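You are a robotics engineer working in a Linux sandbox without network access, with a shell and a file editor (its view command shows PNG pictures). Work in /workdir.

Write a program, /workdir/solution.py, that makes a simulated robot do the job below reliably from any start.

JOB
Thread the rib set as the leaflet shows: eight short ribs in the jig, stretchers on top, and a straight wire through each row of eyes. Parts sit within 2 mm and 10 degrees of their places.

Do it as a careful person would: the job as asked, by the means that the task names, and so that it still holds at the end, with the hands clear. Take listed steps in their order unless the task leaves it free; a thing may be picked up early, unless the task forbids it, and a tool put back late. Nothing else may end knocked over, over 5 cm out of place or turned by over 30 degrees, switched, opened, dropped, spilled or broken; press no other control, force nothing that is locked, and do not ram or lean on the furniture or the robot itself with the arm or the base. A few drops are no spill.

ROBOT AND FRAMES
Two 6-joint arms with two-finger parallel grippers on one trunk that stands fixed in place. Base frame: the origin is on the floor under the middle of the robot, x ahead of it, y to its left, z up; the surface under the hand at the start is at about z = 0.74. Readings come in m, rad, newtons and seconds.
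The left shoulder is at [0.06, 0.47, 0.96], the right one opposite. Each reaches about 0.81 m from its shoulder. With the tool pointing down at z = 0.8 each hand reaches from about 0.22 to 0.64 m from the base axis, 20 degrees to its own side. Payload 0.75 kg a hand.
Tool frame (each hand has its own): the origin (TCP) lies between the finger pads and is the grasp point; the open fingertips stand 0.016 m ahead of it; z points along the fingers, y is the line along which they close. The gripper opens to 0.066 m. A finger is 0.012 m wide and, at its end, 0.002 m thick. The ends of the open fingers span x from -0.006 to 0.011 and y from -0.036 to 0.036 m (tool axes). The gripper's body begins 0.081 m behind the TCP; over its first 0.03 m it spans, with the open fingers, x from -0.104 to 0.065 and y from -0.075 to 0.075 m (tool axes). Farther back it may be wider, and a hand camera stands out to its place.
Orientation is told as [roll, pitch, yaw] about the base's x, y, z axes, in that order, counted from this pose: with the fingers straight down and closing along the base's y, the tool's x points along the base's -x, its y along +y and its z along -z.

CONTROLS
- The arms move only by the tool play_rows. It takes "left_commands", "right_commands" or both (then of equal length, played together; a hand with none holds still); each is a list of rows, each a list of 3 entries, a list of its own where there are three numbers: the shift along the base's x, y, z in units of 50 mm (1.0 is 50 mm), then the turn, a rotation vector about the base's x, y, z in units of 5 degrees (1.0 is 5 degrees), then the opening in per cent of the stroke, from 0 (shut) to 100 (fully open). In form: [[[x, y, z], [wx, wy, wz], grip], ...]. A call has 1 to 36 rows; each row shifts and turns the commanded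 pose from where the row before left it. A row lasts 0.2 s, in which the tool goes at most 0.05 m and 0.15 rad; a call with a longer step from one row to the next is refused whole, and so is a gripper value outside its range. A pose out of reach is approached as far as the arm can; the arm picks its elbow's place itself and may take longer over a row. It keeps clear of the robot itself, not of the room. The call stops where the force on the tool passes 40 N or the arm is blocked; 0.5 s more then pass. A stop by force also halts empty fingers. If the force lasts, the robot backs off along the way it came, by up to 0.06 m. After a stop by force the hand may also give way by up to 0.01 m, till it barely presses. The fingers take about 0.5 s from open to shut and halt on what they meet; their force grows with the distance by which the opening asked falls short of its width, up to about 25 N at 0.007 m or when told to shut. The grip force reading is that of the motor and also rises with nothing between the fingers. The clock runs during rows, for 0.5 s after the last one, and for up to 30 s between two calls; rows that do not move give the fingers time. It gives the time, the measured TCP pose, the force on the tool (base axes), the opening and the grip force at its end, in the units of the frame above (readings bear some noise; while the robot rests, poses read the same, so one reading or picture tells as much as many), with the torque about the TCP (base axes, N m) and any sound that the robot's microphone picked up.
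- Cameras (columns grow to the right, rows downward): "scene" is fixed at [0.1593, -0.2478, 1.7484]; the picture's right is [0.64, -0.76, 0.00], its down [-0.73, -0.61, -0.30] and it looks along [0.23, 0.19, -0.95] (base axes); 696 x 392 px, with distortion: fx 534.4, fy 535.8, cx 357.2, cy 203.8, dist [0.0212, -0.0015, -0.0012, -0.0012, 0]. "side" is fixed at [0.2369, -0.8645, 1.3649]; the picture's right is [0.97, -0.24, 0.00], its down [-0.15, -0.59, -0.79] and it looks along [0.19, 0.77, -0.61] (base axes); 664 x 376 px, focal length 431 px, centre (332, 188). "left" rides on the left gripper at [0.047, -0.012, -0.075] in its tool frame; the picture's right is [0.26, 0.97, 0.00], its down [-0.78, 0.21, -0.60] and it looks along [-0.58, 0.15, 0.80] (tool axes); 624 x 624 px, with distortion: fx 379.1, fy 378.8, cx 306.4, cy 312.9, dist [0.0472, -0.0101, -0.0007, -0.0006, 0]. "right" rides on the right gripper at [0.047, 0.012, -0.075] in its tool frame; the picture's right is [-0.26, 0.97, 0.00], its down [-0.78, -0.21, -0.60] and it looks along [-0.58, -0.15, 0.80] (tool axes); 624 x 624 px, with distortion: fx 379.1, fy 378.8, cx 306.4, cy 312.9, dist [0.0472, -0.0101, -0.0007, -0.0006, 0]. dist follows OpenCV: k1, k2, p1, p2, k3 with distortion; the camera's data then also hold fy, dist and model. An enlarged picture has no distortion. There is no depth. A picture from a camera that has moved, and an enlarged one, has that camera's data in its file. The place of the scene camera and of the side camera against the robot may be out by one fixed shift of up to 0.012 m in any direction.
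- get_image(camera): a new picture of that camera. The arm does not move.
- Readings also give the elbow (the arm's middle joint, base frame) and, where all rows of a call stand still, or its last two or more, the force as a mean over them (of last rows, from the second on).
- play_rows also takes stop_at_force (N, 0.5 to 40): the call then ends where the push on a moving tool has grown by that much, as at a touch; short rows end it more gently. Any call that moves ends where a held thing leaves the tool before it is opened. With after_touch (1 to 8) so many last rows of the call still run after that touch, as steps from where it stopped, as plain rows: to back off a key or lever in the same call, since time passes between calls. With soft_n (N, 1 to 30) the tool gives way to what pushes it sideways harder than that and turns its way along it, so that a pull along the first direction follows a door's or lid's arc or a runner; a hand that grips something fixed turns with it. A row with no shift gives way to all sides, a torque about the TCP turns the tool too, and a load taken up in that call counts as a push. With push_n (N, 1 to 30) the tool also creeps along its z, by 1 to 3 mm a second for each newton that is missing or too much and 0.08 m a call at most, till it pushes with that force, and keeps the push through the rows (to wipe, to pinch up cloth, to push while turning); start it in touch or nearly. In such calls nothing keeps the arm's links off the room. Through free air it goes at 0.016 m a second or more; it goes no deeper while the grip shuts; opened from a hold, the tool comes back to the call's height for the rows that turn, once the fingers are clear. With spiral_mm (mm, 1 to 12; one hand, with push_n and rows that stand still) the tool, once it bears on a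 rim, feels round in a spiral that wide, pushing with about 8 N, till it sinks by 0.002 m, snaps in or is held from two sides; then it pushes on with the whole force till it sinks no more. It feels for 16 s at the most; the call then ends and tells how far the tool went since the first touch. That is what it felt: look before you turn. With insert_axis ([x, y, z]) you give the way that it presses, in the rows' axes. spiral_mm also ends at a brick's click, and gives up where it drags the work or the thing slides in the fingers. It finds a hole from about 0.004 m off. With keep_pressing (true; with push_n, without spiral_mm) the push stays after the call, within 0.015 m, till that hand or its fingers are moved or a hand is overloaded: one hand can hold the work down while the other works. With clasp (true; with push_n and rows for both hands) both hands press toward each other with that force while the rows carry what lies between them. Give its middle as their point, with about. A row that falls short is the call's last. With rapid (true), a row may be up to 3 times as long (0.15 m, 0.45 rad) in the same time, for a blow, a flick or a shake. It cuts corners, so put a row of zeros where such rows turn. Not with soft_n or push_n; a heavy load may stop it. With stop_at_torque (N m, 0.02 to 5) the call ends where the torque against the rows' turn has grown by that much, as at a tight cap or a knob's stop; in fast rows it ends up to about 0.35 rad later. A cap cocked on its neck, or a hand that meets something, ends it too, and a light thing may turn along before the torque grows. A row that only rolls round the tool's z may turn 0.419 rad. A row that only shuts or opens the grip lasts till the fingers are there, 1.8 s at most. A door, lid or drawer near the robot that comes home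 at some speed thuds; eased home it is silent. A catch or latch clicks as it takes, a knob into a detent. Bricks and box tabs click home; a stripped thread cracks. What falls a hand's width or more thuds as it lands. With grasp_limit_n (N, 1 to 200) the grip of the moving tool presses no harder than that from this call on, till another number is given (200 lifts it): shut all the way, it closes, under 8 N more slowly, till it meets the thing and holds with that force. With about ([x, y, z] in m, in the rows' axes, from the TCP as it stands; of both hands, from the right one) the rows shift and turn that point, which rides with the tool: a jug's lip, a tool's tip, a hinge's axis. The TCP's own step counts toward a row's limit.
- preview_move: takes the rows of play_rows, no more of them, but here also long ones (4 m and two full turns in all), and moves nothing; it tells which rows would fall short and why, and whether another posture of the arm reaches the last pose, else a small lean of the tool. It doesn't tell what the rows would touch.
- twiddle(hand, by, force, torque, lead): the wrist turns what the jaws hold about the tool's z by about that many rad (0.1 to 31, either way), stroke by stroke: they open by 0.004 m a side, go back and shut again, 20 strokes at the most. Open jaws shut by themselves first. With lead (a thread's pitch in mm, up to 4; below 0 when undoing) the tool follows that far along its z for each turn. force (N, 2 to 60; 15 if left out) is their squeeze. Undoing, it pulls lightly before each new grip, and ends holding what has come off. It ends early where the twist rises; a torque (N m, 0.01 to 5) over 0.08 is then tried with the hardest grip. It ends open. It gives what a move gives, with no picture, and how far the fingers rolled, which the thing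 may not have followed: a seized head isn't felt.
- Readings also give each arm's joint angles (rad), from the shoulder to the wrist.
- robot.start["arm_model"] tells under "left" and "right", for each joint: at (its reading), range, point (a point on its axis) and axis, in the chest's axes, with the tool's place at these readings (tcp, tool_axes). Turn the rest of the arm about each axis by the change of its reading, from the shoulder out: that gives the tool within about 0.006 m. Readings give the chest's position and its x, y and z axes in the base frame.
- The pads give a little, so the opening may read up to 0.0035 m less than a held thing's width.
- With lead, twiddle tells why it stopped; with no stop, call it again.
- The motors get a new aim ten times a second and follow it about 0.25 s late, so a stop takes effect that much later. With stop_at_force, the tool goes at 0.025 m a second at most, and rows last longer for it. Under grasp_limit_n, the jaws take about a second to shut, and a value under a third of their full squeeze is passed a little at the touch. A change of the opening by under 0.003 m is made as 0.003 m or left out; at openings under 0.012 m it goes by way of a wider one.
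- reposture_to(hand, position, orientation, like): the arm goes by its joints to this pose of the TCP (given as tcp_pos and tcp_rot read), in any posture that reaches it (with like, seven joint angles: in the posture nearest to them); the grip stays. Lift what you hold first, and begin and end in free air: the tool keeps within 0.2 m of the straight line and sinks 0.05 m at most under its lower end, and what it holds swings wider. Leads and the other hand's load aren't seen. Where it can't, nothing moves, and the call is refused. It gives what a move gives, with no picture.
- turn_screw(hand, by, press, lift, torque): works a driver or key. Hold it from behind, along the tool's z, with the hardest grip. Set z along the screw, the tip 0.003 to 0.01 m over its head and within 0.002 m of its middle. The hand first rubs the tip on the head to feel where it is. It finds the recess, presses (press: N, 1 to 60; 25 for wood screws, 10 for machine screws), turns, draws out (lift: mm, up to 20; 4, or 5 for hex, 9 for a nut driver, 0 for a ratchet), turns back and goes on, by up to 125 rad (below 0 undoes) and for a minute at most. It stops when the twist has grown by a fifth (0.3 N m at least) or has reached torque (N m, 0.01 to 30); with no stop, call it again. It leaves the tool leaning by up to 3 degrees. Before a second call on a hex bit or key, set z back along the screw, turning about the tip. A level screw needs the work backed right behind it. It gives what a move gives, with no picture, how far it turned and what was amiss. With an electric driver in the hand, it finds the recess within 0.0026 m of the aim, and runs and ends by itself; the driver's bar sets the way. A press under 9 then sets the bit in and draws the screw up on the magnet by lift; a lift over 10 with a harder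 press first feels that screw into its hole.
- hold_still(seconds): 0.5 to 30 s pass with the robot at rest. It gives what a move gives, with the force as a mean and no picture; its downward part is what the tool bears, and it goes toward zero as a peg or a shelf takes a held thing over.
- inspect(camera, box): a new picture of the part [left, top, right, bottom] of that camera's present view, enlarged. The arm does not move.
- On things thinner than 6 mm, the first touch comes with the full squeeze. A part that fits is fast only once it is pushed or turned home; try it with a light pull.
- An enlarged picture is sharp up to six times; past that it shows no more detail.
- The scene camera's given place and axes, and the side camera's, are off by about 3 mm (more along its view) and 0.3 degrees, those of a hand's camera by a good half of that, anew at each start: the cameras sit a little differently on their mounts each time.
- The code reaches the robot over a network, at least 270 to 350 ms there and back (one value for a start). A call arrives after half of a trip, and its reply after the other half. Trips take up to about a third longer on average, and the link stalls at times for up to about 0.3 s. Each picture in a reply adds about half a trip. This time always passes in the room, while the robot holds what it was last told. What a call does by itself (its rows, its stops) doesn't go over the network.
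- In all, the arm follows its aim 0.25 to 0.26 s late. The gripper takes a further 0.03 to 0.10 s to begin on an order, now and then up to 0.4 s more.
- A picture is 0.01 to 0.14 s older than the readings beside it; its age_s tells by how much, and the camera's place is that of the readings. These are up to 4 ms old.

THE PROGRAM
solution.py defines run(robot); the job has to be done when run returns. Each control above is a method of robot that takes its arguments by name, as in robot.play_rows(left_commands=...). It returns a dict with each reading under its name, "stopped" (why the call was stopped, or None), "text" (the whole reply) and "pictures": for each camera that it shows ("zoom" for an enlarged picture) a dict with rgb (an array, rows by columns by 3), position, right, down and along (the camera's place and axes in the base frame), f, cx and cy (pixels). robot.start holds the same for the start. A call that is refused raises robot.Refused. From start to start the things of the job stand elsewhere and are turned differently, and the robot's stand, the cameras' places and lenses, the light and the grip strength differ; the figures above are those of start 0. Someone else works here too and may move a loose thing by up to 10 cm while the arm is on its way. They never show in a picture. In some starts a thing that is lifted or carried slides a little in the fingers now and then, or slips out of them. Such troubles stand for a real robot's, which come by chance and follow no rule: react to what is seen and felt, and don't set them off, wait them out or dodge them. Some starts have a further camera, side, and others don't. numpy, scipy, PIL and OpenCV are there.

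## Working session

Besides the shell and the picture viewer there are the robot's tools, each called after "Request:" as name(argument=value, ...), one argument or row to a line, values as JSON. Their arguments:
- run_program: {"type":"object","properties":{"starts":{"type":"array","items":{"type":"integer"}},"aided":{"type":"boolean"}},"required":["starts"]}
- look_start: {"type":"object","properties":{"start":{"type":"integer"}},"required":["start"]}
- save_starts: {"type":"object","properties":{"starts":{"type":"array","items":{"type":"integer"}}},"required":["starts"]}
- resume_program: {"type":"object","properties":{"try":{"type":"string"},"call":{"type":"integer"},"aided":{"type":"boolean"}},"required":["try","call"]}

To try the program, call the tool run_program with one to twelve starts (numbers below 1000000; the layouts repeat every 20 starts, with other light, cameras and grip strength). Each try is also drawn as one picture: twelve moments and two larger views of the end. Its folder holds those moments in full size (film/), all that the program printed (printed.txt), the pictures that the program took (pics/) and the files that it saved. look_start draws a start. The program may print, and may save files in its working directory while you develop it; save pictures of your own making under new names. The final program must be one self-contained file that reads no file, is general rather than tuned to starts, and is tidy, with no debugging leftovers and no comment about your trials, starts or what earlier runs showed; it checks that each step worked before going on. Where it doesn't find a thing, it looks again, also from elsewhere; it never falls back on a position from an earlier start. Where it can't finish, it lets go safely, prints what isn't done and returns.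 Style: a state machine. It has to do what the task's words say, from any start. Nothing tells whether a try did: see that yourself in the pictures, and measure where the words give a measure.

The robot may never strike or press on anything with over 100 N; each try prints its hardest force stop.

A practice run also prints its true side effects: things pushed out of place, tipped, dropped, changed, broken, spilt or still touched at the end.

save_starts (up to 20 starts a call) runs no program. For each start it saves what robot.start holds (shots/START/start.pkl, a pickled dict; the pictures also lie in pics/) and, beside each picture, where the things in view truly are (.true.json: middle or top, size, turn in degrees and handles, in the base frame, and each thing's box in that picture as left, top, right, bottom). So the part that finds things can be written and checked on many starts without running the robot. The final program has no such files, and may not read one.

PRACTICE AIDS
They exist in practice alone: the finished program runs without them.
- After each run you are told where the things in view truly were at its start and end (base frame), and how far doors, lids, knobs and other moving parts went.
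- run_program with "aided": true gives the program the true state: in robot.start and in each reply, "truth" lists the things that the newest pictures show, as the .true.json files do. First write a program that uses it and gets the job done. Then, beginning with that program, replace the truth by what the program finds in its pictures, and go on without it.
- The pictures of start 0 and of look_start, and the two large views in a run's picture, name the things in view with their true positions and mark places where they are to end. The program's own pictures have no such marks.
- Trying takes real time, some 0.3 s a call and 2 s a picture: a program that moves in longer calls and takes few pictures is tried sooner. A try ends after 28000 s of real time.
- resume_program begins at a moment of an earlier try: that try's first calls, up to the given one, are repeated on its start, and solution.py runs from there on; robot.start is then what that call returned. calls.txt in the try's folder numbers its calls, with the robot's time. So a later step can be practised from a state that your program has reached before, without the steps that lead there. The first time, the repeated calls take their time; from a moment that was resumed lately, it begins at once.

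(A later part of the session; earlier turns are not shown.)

View /workdir/runs/039_start158817/film.png

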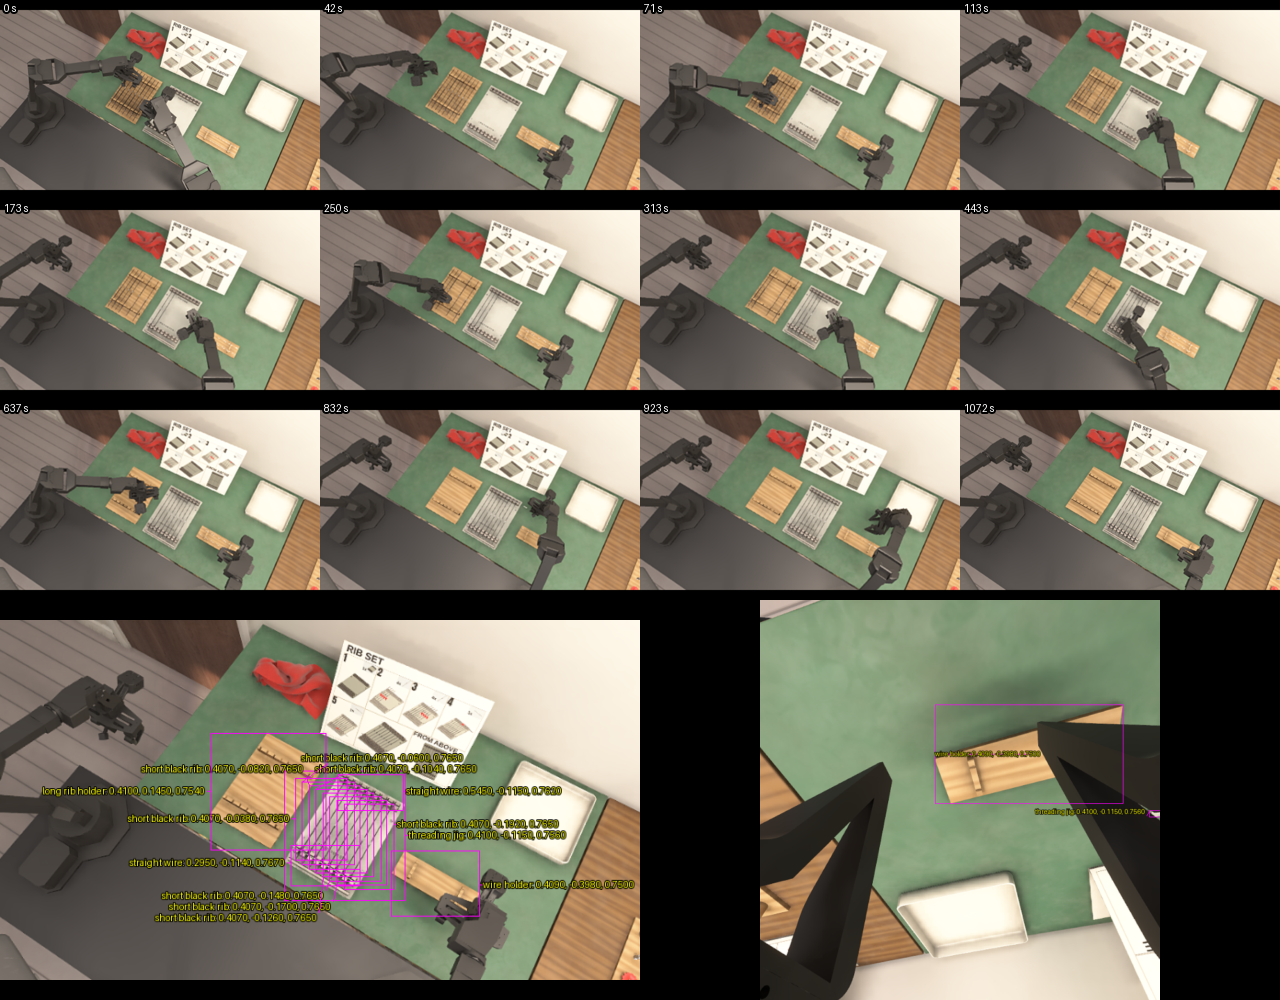

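```bash
cd /workdir && sed -n 1,560p solution.py
```

```text
"""Threads the rib set: eight ribs into the jig, then a wire through each row of eyes.

Lengths are in mm and poses are 4 x 4 matrices.  The hand cameras fit edge models of the jig, the holders and the
parts; from these fits the program learns how far each arm's readings lie from the truth, and from its own moves how
far each arm trails its command.  The class Job at the end is the state machine.
"""
import contextlib
import functools
import itertools

import cv2
import numpy as np
from scipy.linalg import block_diag, cho_factor, cho_solve, eigh
from scipy.ndimage import gaussian_filter1d, maximum_filter1d
from scipy.optimize import linear_sum_assignment
from scipy.spatial import ConvexHull
from scipy.spatial.transform import Rotation


# ---------------------------------------------------------------------------------------------------------- poses

def pose(rot=None, at=(0, 0, 0)):
    out = np.eye(4)
    if rot is not None:
        out[:3, :3] = rot
    out[:3, 3] = at
    return out


def shift(x=0, y=0, z=0):
    return pose(None, (x, y, z))


def spin(axis, rad):
    """The rotation about the axis 0, 1 or 2."""
    out, a, b = np.eye(3), (axis + 1) % 3, (axis + 2) % 3
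    out[a, a] = out[b, b] = np.cos(rad)
    out[b, a], out[a, b] = np.sin(rad), -np.sin(rad)
    return out


def turn(axis, degrees):
    return pose(spin("xyz".index(axis), np.radians(degrees)))


def inverse(t):
    return pose(t[:3, :3].T, -t[:3, :3].T @ t[:3, 3])


def apply(t, points):
    return np.asarray(points, float) @ t[:3, :3].T + t[:3, 3]


def rotvec(rot):
    return Rotation.from_matrix(rot).as_rotvec()


def from_twist(x):
    return pose(Rotation.from_rotvec(x[3:]).as_matrix(), x[:3])


def to_twist(t):
    return np.r_[t[:3, 3], rotvec(t[:3, :3])]


def adjoint(t):
    """Carries a small twist from a pose's own frame to the frame that it is given in."""
    out = block_diag(t[:3, :3], t[:3, :3])
    out[:3, 3:] = np.cross(t[:3, 3], t[:3, :3].T).T
    return out


def spread(mm, rad):
    """The covariance of a twist with these standard deviations."""
    return np.diag(np.r_[np.ones(3) * mm, np.ones(3) * rad] ** 2)


def carry(t, cov):
    return adjoint(t) @ cov @ adjoint(t).T


# --------------------------------------------------------------------------------------------------------- shapes
# The jig and the holders have their origin on the table under their middle, and x along the parts that they hold.
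# A rib has its origin on the rod's axis at the joint, x toward the top eye and z toward the stretcher.

TABLE = 740.5
JIG_SLOTS = (3.5 - np.arange(8)) * 22.0         # from the left to the right
RACK_SLOTS = (3.5 - np.arange(8)) * 24.0
WIRE_SLOTS = (18.0, -18.0)
JIG_SEAT, RACK_SEAT, WIRE_SEAT = 21.45, 20.7, 17.9
COMBS = ((135.0, 26.46), (-115.0, 32.0))        # x and top of the comb for the top eyes and for the stretcher eyes
COMB_END, GROOVE_DEPTH = 96.0, 5.75
RIB_TIP, RIB_EYE, STRETCHER_EYE, STRETCHER_HEIGHT = -144.8, 135.0, -115.3, 5.45
WIRE_END, WIRE_RADIUS = 110.0, 0.6
PAD_MIDDLE, FINGER_END = 3.5, 16.7              # along the tool's x and z
FINGER_THICKNESS, FINGER_SLOPE = 1.74, 24.1     # at its end, and of its outer face in degrees

NOTHING, PLATE, COMB, FINGER, WOOD, ROD, MASK = range(7)     # stuffs; a mask covers edges but has none


class Shape:
    """A set of convex solids, each given by its corners and its stuff."""

    def __init__(self, solids):
        self.solids, self.base, edges = [], solids[0][1], []
        for corners, stuff in solids:
            corners = np.asarray(corners, float)
            planes = ConvexHull(corners).equations
            planes = planes[np.unique(np.round(planes, 4) + 0.0, axis=0, return_index=True)[1]]
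            touching = np.abs(corners @ planes[:, :3].T + planes[:, 3]) < 1e-4
            for a, b in itertools.combinations(range(len(planes)), 2):
                both = corners[touching[:, a] & touching[:, b]]
                if len(both) > 1 and stuff != MASK:
                    along = both @ np.cross(planes[a, :3], planes[b, :3])
                    edges.append((both[along.argmin()], both[along.argmax()]))
            self.solids.append((corners, planes, stuff))
        self.edges = np.array(edges)


def block(x0, x1, y0, y1, z0, z1, lead=0, cut=(0, 0, 0, 0)):
    """The corners of a box whose four sides are cut back by `cut` over the top `lead` of its height."""
    layers = [(z0, (0, 0, 0, 0)), (z1, cut)] + [(z1 - lead, (0, 0, 0, 0))] * (lead > 0)
    return [(x, y, z) for z, (a, b, c, d) in layers for x in (x0 + a, x1 - b) for y in (y0 + c, y1 - d)]


def rod(x0, x1, z, radius):
    angles = (np.arange(8) + 0.5) * np.pi / 4
    return [(x, 1.03 * radius * np.cos(a), z + 1.03 * radius * np.sin(a)) for x in (x0, x1) for a in angles]


def eye(x, z):
    return [(x + 3.22 * np.cos(a), y, z + 3.22 * np.sin(a)) for y in (-1.17, 1.17) for a in np.arange(12) * np.pi / 6]


def teeth(slots, half_slot, half_length):
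    """The stretches of a rail that its slots leave standing."""
    slots = np.sort(slots)
    return list(zip(np.r_[-half_length, slots + half_slot], np.r_[slots - half_slot, half_length]))


def rib_mask(y, z, way=1):
    """Covers a rib in a slot, so that its holder is fitted alike with and without it."""
    parts = block(RIB_TIP, 138.3, -1.9, 1.9, -2, 3.3), block(-119, 6, -1.9, 1.9, 2, 8.8)
    return [(np.array(part) * (way, 1, 1) + (0, y, z), MASK) for part in parts]


def jig_shape():
    solids = [(block(-159.8, 159.8, -104.9, 104.9, 0, 5.4), PLATE),
              (block(-154, -145.25, -COMB_END, COMB_END, 5.4, 26.46, 4, (0, 3, 0, 0)), COMB)]
    for x, top in COMBS:
        solids.append((block(x - 11, x + 11, -COMB_END, COMB_END, 5.4, 17.5), COMB))
        for a, b in teeth(JIG_SLOTS, 1.79, COMB_END):
            solids += [(block(x - 11, x - 0.87, a, b, 17.5, top, 4, (0, 2.2, 2.47, 2.47)), COMB),
                       (block(x + 0.87, x + 11, a, b, 17.5, top, 4, (2.2, 0, 2.47, 2.47)), COMB),
                       (block(x - 0.87, x + 0.87, a, b, 17.5, top - GROOVE_DEPTH), COMB)]
        solids += [(block(x - 11, x - 5, y - 1.79, y + 1.79, 17.5, 19.9), COMB) for y in JIG_SLOTS]
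    solids += [(block(138.47, 146, y - 1.79, y + 1.79, 17.5, 26.46, 4, (3, 0, 0, 0)), COMB) for y in JIG_SLOTS]
    return Shape(solids + [part for y in JIG_SLOTS for part in rib_mask(y, JIG_SEAT)])


def rack_shape():
    solids = [(block(-150, 150, -102.5, 102.5, 0, 7.8), WOOD)]
    for x in (-90, 90):
        solids.append((block(x - 5, x + 5, -94, 94, 7.8, 19.2), WOOD))
        solids += [(block(x - 5, x + 5, a, b, 19.2, 28.1, 1.2, (0, 0, 0.85, 0.85)), WOOD)
                   for a, b in teeth(RACK_SLOTS, 1.8, 94)]
    return Shape(solids + [part for y in RACK_SLOTS for way in (1, -1) for part in rib_mask(y, RACK_SEAT, way)])


def wire_rack_shape():
    solids = [(block(-115, 115, -37.5, 37.5, 0, 7.6), WOOD)]
    for x in (-70, 70):
        solids.append((block(x - 4, x + 4, -28, 28, 7.6, 17.2), WOOD))
        solids += [(block(x - 4, x + 4, a, b, 17.2, 19.7, 1.3, (0, 0, 1.1, 1.1)), WOOD)
                   for a, b in teeth(WIRE_SLOTS, 1, 28)]
    return Shape(solids + [(block(-WIRE_END, WIRE_END, y - 1, y + 1, 17.2, 18.8), MASK) for y in WIRE_SLOTS])


def finger_solids(width, stuff, margin=0.0):
    outline = [(x, y, FINGER_END + margin) for x in (-1.42 - margin, 8.52 + margin)
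               for y in (-margin, FINGER_THICKNESS + margin)]
    outline += [(x, y, -28.3) for x in (-17.4 - margin, 17.25 + margin) for y in (4.6 - margin, 21.9 + margin)]
    return [([(x, side * (width / 2 + y), z) for x, y, z in outline], stuff) for side in (-1, 1)]


def knuckle_solids(width):
    outline = ((17, -26), (23.5, -38), (26.5, -48), (26.5, -70), (-28, -70), (-17, -26))
    return [([(x, side * (width / 2 + y), z) for x, z in outline for y in ((16 - z) * 0.085, 34)], MASK)
            for side in (-1, 1)]


@functools.lru_cache(None)
def hand_mask(width):
    return Shape(finger_solids(width, MASK, 0.7) + knuckle_solids(width))


RIB = Shape([(rod(-141, 132.1, 0, 1.5), ROD), (rod(-112.4, -5.85, STRETCHER_HEIGHT, 1.27), ROD),
             (eye(RIB_EYE, 0), MASK), (eye(STRETCHER_EYE, STRETCHER_HEIGHT), MASK),
             (rod(RIB_TIP, -141, 0, 1.45), MASK), (block(-5.85, 5.63, -1.64, 1.64, -1.85, 7.63), MASK)])
RIB_MASK = Shape(rib_mask(0, 0))
WIRE_MASK = Shape([(block(-WIRE_END, WIRE_END, -1, 1, -0.7, 0.9), MASK)])
COMB_MASK = Shape([(block(x - 11, x + 11, -COMB_END, COMB_END, 5.4, top), MASK) for x, top in COMBS])


# --------------------------------------------------------------------------------------------------------- vision

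class View:
    """A picture with its camera.  `hidden` lists the shapes, with their poses to the camera, that cover parts of it."""

    def __init__(self, picture, place=None, hidden=()):
        self.rgb = np.asarray(picture["rgb"])
        self.height, self.width = self.rgb.shape[:2]
        self.f = np.array([picture["f"], picture.get("fy") or picture["f"]], float)
        self.centre = np.array([picture["cx"], picture["cy"]], float)
        self.dist = np.zeros(5) if picture.get("dist") is None else np.array(picture["dist"], float)
        self.place = self.stated_place(picture) if place is None else place
        self.hidden = list(hidden)
        self.tone = np.log(cv2.GaussianBlur(self.rgb.astype(np.float32), (0, 0), 0.7) + 60)
        self.arm = self.joints = None

    @staticmethod
    def stated_place(picture):
        axes = np.array([picture["right"], picture["down"], picture["along"]], float).T
        return pose(Rotation.from_matrix(axes).as_matrix(), np.array(picture["position"]) * 1000)

    def project(self, points):
        x, y = np.moveaxis(points[..., :2] / np.maximum(points[..., 2:], 1e-3), -1, 0)
        r = np.minimum(x * x + y * y, 2.5)
        k1, k2, p1, p2, k3 = self.dist
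        x, y, gain = np.clip(x, -5, 5), np.clip(y, -5, 5), 1 + r * (k1 + r * (k2 + r * k3))
        bent = [x * gain + 2 * p1 * x * y + p2 * (r + 2 * x * x), y * gain + p1 * (r + 2 * y * y) + 2 * p2 * x * y]
        return np.stack(bent, -1) * self.f + self.centre

    def inside(self, pixels, margin=3):
        return ((pixels > margin) & (pixels < (self.width - 1 - margin, self.height - 1 - margin))).all(-1)

    def shows(self, points, others=()):
        """Which of the points, given to the camera, are in the picture and not covered."""
        points = np.reshape(points, (-1, 3))
        depth = cast(self.hidden + list(others), points / np.maximum(points[:, 2:], 1e-3))[0]
        return (points[:, 2] > 15) & self.inside(self.project(points)) & (depth > points[:, 2] - 0.3)

    def motion(self, points, normals):
        """How far each point moves along its normal in the picture for a twist in the camera's frame."""
        pull = np.c_[normals, -(normals * points[:, :2]).sum(1) / points[:, 2]] * (self.f[0] / points[:, 2:])
        return np.c_[pull, np.cross(points, pull)]

    def across(self, pixels, normals, reach):
        """The tones along each normal, from -reach to reach pixels."""
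        offsets, along = np.arange(-reach, reach + 1), normals[:, ::-1] * (1, -1)
        return sum(sample(self.tone, (pixels + k * along)[:, None] + offsets[:, None] * normals[:, None])
                   for k in (-2, 0, 2)) / 3


def sample(image, pixels):
    pixels = pixels.astype(np.float32)
    return cv2.remap(image, pixels[..., 0], pixels[..., 1], cv2.INTER_LINEAR, borderMode=cv2.BORDER_REPLICATE)


def cast(scene, rays):
    """The depth, normal and stuff of the first solid that each ray (x, y, 1) meets."""
    depth, normal, stuff = np.full(len(rays), np.inf), np.zeros((len(rays), 3)), np.zeros(len(rays), int)
    for shape, place in scene:
        origin, local = inverse(place)[:3, 3], rays @ place[:3, :3]
        for corners, planes, what in shape.solids:
            seen = apply(place, corners)
            near = np.arange(len(rays) if seen[:, 2].max() > 1 else 0)
            if seen[:, 2].min() > 1:
                flat = seen[:, :2] / seen[:, 2:]
                (x0, y0), (x1, y1) = flat.min(0), flat.max(0)
                near = np.flatnonzero((rays[:, 0] >= x0) & (rays[:, 0] <= x1) & (rays[:, 1] >= y0) & (rays[:, 1] <= y1))
            if len(near):
                slope = local[near] @ planes[:, :3].T
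                slope[slope == 0] = 1e-12
                meet = -(planes[:, :3] @ origin + planes[:, 3]) / slope
                entries = np.where(slope < 0, meet, -np.inf)
                entry = entries.max(1)
                hit = (entry < np.where(slope > 0, meet, np.inf).min(1)) & (entry > 0) & (entry < depth[near])
                near = near[hit]
                depth[near], normal[near], stuff[near] = entry[hit], planes[entries[hit].argmax(1), :3], what
    return depth, normal, stuff


AGAINST_WOOD = np.array([1.6, 0.4, -1])     # a measure of light in which a grey gleam on a rod counts as dark


def edge_tables():
    """For each pair of stuffs: the change of tone across their edge where it is known, and whether to use the edge."""
    change, usable = np.zeros((7, 7, 3)), np.ones((7, 7), bool)
    lighter, warmer = np.ones(3) / 3 ** 0.5, np.array([2, -1, -1]) / 6 ** 0.5
    for dark in (ROD, FINGER):
        change[dark], change[:, dark] = lighter, -lighter
    change[NOTHING, WOOD], change[WOOD, NOTHING] = warmer, -warmer
    change[ROD, WOOD], change[WOOD, ROD] = AGAINST_WOOD, -AGAINST_WOOD
    usable[MASK] = usable[:, MASK] = usable[FINGER, FINGER] = usable[ROD, ROD] = False
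    return change, usable


TONE_CHANGE, USABLE = edge_tables()


class Edges:
    """Points on those edges of a shape that a view should show."""

    def __init__(self, view, shape, place, others, gap=7):
        self.view = view
        a, b = apply(place, shape.edges[:, 0]), apply(place, shape.edges[:, 1])
        low, high = np.zeros(len(a)), np.ones(len(a))
        (left, top), (right, bottom) = -view.centre / view.f, ((view.width, view.height) - view.centre) / view.f
        for plane in ((0, 0, 1, -15), (1, 0, -left, 0), (-1, 0, right, 0), (0, 1, -top, 0), (0, -1, bottom, 0)):
            da, db = a @ plane[:3] + plane[3], b @ plane[:3] + plane[3]
            cross = da / np.where(da == db, 1e-9, da - db)
            low, high = np.where(da < 0, np.maximum(low, cross), low), np.where(db < 0, np.minimum(high, cross), high)
            high[(da < 0) & (db < 0)] = -1
        a, b = (a + (b - a) * low[:, None])[high > low], (a + (b - a) * high[:, None])[high > low]
        span = (b[:, :2] / b[:, 2:] - a[:, :2] / a[:, 2:]) * view.f[0]
        length = np.linalg.norm(span, axis=1)
        count = np.where(length > 4, np.maximum(1, length // gap), 0).astype(int)
        i = np.repeat(np.arange(len(a)), count)
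        part = (np.arange(len(i)) - np.repeat(np.cumsum(count) - count, count) + 0.5) / count[i]
        part = part * a[i, 2] / (part * a[i, 2] + (1 - part) * b[i, 2])
        points, normals = a[i] + (b - a)[i] * part[:, None], span[i, ::-1] * (-1, 1) / length[i, None]
        aside = np.c_[normals, np.zeros(len(i))] / view.f[0]
        at_foot = (shape.base == PLATE) & (np.abs(apply(inverse(place), points)[:, 2]) < 1e-6)
        margin = np.where(at_foot, 6, 1.5)[:, None]     # the thin plate's lower edge blurs into its upper one
        rays = np.concatenate([points / points[:, 2:] + aside * step for step in (-margin, -0.02, 0.02, margin)])
        depth, face, stuff = cast([(shape, place), *others, *view.hidden], rays)
        depth, face, stuff = depth.reshape(4, -1), face.reshape(4, -1, 3), stuff.reshape(4, -1)
        alike, flat = stuff[:-1] == stuff[1:], np.abs(face[:-1] - face[1:]).sum(2) < 0.3
        keep = (np.abs(depth[1:3].min(0) - points[:, 2]) < 0.5) & alike[0] & alike[2]
        keep &= (~alike[1] & ~at_foot) | (flat[0] & ~flat[1] & flat[2])
        keep &= USABLE[stuff[1], stuff[2]] & view.inside(view.project(points))
        self.points, self.normals = apply(inverse(place), points[keep]), normals[keep]
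        self.pixels, self.stuff = view.project(points[keep]), stuff[1:3, keep]

    def __len__(self):
        return len(self.points)

    def strength(self, reach):
        """How much of an edge of the right kind there is at each offset from -reach - 1 to reach + 1."""
        tones = self.view.across(self.pixels, self.normals, reach + 2)
        step, wanted = tones[:, 2:] - tones[:, :-2], TONE_CHANGE[self.stuff[0], self.stuff[1]]
        signed = np.einsum("ijk,ik->ij", step, wanted)
        return np.where(wanted.any(1)[:, None], signed, np.linalg.norm(step, axis=2)) / 1.73


class Ridges:
    """Points on the axis of a wire where a view should show it, as a thin bright line."""

    def __init__(self, view, shape, place, others, stations=np.arange(3 - WIRE_END, WIRE_END - 2)):
        points = np.outer(stations, (1, 0, 0))
        self.shown = view.shows(apply(place, points), others)
        self.view, self.points = view, points[self.shown]
        seen = apply(place, self.points)
        self.pixels = view.project(seen)
        along = view.project(seen + place[:3, 0]) - self.pixels
        self.normals = along[:, ::-1] * (-1, 1) / np.linalg.norm(along, axis=1, keepdims=True)
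        self.flank = np.minimum(np.rint(WIRE_RADIUS * view.f[0] / seen[:, 2] + 1.5), 12).astype(int)

    def __len__(self):
        return len(self.points)

    def strength(self, reach):
        """How much brighter than both its flanks each offset from -reach - 1 to reach + 1 is."""
        light = self.view.across(self.pixels, self.normals, reach + 13) @ (-0.5, 0, 1.5)     # steel is bluer than wood
        rows, at = np.arange(len(light))[:, None], np.arange(12, 2 * reach + 15)
        flanks = [light[rows, at + way * self.flank[:, None]] for way in (-1, 1)]
        return light[:, at] - np.maximum(*flanks)


def wire_end(view, place, way, others):
    """How far a wire's end at this side reaches past where `place` has it, or None if the view doesn't show that."""
    past = np.arange(-30, 30, 0.25)
    line = Ridges(view, None, place, others, way * (WIRE_END + past))
    if len(line) < 40:
        return None
    past, bright = past[line.shown], line.strength(1).max(1)
    last = np.cumsum(np.minimum(bright, 0.14) - 0.07).argmax()
    clear = 10 < last < len(past) - 10 and past[last + 10] - past[last - 10] < 5.5
    return past[last] - 0.4 if clear else None


def joint_gap(view, place, others):
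    """How far along a rib its joint, a gap in the dark rod, lies from where `place` has it; None if it doesn't show."""
    past, pattern = np.arange(-40, 40, 0.25), np.r_[[-1 / 32] * 16, [1 / 46] * 46, [-1 / 32] * 16]
    points = apply(place, np.outer(past, (1, 0, 0)))
    tones, shown = sample(view.tone, view.project(points)[None])[0], view.shows(points, others)
    if shown.sum() < 100:
        return None
    odd = np.minimum(np.linalg.norm(tones - np.median(tones[shown], 0), axis=1) / 0.4, 1)
    score = np.nan_to_num(np.convolve(np.where(shown, odd, np.nan), pattern, "valid"))
    return past[score.argmax()] + (len(pattern) - 1) / 8 if score.max() > 0.5 else None


def dark_band(view, place, stations, others):
    """How much darker than both its sides a band along a rib is, and how wide it is."""
    points, offsets = apply(place, np.outer(stations, (1, 0, 0))), np.arange(-5, 9.1, 0.5)
    up = np.cross(points, place[:3, 0])
    up *= np.sign(up @ place[:3, 2])[:, None] / np.linalg.norm(up, axis=1, keepdims=True)
    grid = points + offsets[:, None, None] * up
    shown = view.shows(grid, others).reshape(len(offsets), -1).all(0)
    if shown.sum() < 5:
        return np.nan, np.nan
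    tones = np.median(sample(view.tone, view.project(grid))[:, shown], axis=1)
    light = tones @ AGAINST_WOOD
    ground = min(light[:6].max(), light[-6:].max())
    depth = max(ground - light.min(), 1e-3)
    return depth, 0.5 * np.clip(4 * (ground - light) / depth - 1.2, 0, 1).sum()


def summits(strength):
    middle = strength[:, 1:-1]
    return np.where((middle > strength[:, :-2]) & (middle >= strength[:, 2:]), middle, 0)


def candidates(strength, reach):
    """The offsets of the four strongest peaks on each line, and how much each can be trusted."""
    peaks, rows = summits(strength), np.arange(len(strength))[:, None]
    order = np.argsort(-peaks, 1)[:, :4]
    a, b, c = (strength[rows, order + k] for k in range(3))
    fine = np.clip(0.5 * (a - c) / np.minimum(a - 2 * b + c, -1e-6), -0.5, 0.5)
    return order - reach + fine, np.clip((peaks[rows, order] - 0.012) / 0.04, 0, 1)


def search(strength, motion, reach, rng):
    """The unit-normal step that lays the points on the strongest peaks, by a cross-entropy search."""
    chosen = rng.permutation(len(motion))[:400]
    score = np.sqrt(np.clip((summits(strength[chosen]) - 0.012) / 0.12, 0, 1)).astype(np.float32)
    motion, offsets = motion[chosen].astype(np.float32), np.arange(2 * reach + 1)
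    pool = rng.normal(size=(2500, 6)) * 1.3
    for blur in np.geomspace(max(reach / 6, 1.5), 1.2, 7):
        soft = (score[:, None] * np.exp(-0.5 * ((offsets[:, None] - offsets) / blur) ** 2).astype(np.float32)).max(2)
        soft -= 0.7 * soft.mean(1, keepdims=True)
        soft[:, [0, -1]] = 0
        at = np.clip(np.rint(pool.astype(np.float32) @ motion.T).astype(int) + reach, 0, 2 * reach)
        value = soft.ravel()[at + np.arange(len(soft)) * len(offsets)].mean(1) - 0.002 * (pool ** 2).sum(1)
        best = pool[np.argsort(-value)[:40]]
        step = np.linalg.cholesky(np.linalg.inv(motion.T @ motion / len(motion) / (0.45 * blur) ** 2 + 4 * np.eye(6)))
        pool = np.r_[best, np.repeat(best, 20, 0) + rng.normal(size=(800, 6)) @ step.T]
    return best[0]


class Fit:
    """Fits a shape to one or more views, from a guess of its pose with a covariance in the shape's own frame.

    `sights` pairs each view with the pose of the guess's frame to its camera.  `share` is the part of the expected
    edges that was found, and `weakest` that part among the edges that fix the worst-supported direction.
    """

    TRUST = 1.5     # in one edge point, per square pixel

    def __init__(self, shape, sights, guess, cov, others=(), kind=Edges, seed=0):
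        self.shape, self.sights, self.others, self.kind = shape, sights, others, kind
        self.pose, self.info, self.count, self.share, self.weakest = guess, np.zeros((6, 6)), 0, 0.0, 0.0
        rng, prior = np.random.default_rng(seed), np.linalg.inv(cov)
        for scale in (1, 0.3):
            marks, root = self.marks(), np.linalg.cholesky(cov) * scale
            if not marks:
                return
            motion = self.motion(marks) @ root
            reach = int(min(70, 3.2 * np.percentile(np.linalg.norm(motion, axis=1), 85)))
            if reach > 3:
                strength = np.concatenate([part.strength(reach + 2) for part, _ in marks])
                self.pose = self.pose @ from_twist(root @ search(strength, motion, reach + 2, rng))
        for reach in (5, 3):
            marks = self.marks()
            if not marks:
                return
            offsets, trust = candidates(np.concatenate([part.strength(reach) for part, _ in marks]), reach)
            for width in np.maximum(np.array([0.6, 0.45, 0.33, 0.25, 0.2]) * reach, 1):
                miss = offsets - self.moved(marks)[:, None]
                weight = trust / (1 + (miss / width) ** 2) ** 2
                miss, weight = miss[np.arange(len(miss)), weight.argmax(1)], weight.max(1)
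                motion = self.motion(marks)
                self.info = self.TRUST * motion.T @ (motion * weight[:, None])
                pull = self.TRUST * motion.T @ (weight * miss) - prior @ to_twist(inverse(guess) @ self.pose)
                self.pose = self.pose @ from_twist(np.linalg.solve(self.info + prior, pull))
        self.count, self.share = len(weight), weight.mean()
        self.weakest = eigh(self.info + prior, self.TRUST * motion.T @ motion + prior, eigvals_only=True)[0]

    def marks(self):
        marks = [(self.kind(view, self.shape, frame @ self.pose, [(s, frame @ t) for s, t in self.others]), frame)
                 for view, frame in self.sights]
        return [(part, frame) for part, frame in marks if len(part) > 3]

    def motion(self, marks):
        return np.concatenate([part.view.motion(apply(frame @ self.pose, part.points), part.normals)
                               @ adjoint(frame @ self.pose) for part, frame in marks])

    def moved(self, marks):
        return np.concatenate([((part.view.project(apply(frame @ self.pose, part.points)) - part.pixels)
                                * part.normals).sum(1) for part, frame in marks])


class ColourMap:
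    """The table from above, as several views show it: how much each cell looks like table, wood or bare metal."""

    CELL, CORNER, SIZE = 4.0, np.array([130.0, -680.0]), (160, 330)
    TINTS = {"table": (0.0, 0.0), "wood": (0.62, -0.2), "metal": (0.33, 0.24)}      # red and blue, against the table

    def __init__(self, views):
        cells = self.CORNER + self.CELL * np.stack(np.indices(self.SIZE), -1)
        ground = np.dstack([cells, np.full(self.SIZE, TABLE + 7)])
        self.votes = {name: np.zeros(self.SIZE, np.float32) for name in self.TINTS}
        total = np.full(self.SIZE, 0.3, np.float32)
        for view in views:
            points = apply(inverse(view.place), ground)
            colour = np.log(sample(cv2.blur(view.rgb, (3, 3)), view.project(points)) + 4.0)
            tint, light = colour[..., [0, 2]] - colour[..., [1]], colour[..., 1]
            seen = view.shows(points).reshape(self.SIZE)
            green = seen & (tint[..., 0] < -0.18) & (tint[..., 1] < -0.08) & (light > 3.8)
            if green.sum() < 200:
                continue
            tint, light = tint - np.median(tint[green], 0), light - np.median(light[green])
            away = np.stack([np.linalg.norm(tint - centre, axis=-1) for centre in self.TINTS.values()])
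            seen &= (away.min(0) < 0.25) & (light > np.where(away.argmin(0) == 2, -0.1, -0.6))
            for k, name in enumerate(self.TINTS):
                self.votes[name] += seen & (away.argmin(0) == k)
            total += seen
        for name in self.TINTS:
            self.votes[name] /= total

    def find(self, tint, half_length, half_width):
        """The best place for a board of this tint and size with table around it, and its score up to 1."""
        radius = int((np.hypot(half_length, half_width) + 30) / self.CELL)
        grid = self.CELL * (np.stack(np.indices((2 * radius + 1,) * 2), -1) - radius)
        inner = 2 * self.votes[tint] - sum(self.votes.values())
        outer = self.votes["table"] - self.votes[tint]
        best = (-1, None)
        for angle in np.arange(-90, 90, 2.5):
            beyond = (np.abs(grid @ turn("z", angle)[:2, :2]) - (half_length, half_width)).max(-1)
            score = sum(0.5 * cv2.filter2D(votes, -1, (part / part.sum()).astype(np.float32), borderType=0)
                        for votes, part in ((inner, beyond < -2), (outer, (beyond > 2) & (beyond < 26))))
            if score.max() > best[0]:
                x, y = self.CORNER + self.CELL * np.array(np.unravel_index(score.argmax(), self.SIZE))
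                best = (float(score.max()), shift(x, y, TABLE) @ turn("z", angle))
        return best


# ----------------------------------------------------------------------------------------------------------- arms

DOWN = pose(np.diag([-1.0, 1, -1]))         # the tool at roll, pitch and yaw zero
UPPER_ARM, FOREARM, HAND = np.array([59.55, 0, 300]), 300.0, 199.75
JOINT_LOW, JOINT_HIGH = np.array([-2.9, -1.7, 0.5, -2.9, 0.2, -2.95]), np.array([2.9, 1.19, 2.9, 2.9, 2.1, 2.95])
STROKE, FULL_SQUEEZE = 66.0, 200
FINGERTIPS = [(0, y, FINGER_END) for y in (-36, 36)]
GRIPPER_BODY = [(x, y, -81) for x in (-104, 65) for y in (-75, 75)]
ATTITUDES = [turn("z", yaw) @ turn("x", roll) @ turn("y", lean) @ DOWN
             for yaw in range(0, 360, 30) for roll in (-20, 0, 20) for lean in (0, 15, 30, 45)]
PLATFORM_EDGE, PLATFORM_TOP = 186.0, 833.0  # the robot's own, between the shoulders


def line(start, goal):
    step = rotvec(start[:3, :3].T @ goal[:3, :3])
    return [pose(start[:3, :3] @ Rotation.from_rotvec(step * s).as_matrix(), (1 - s) * start[:3, 3] + s * goal[:3, 3])
            for s in np.linspace(0, 1, 9)]


class Trouble(Exception):
    """A step did not go as planned."""
```

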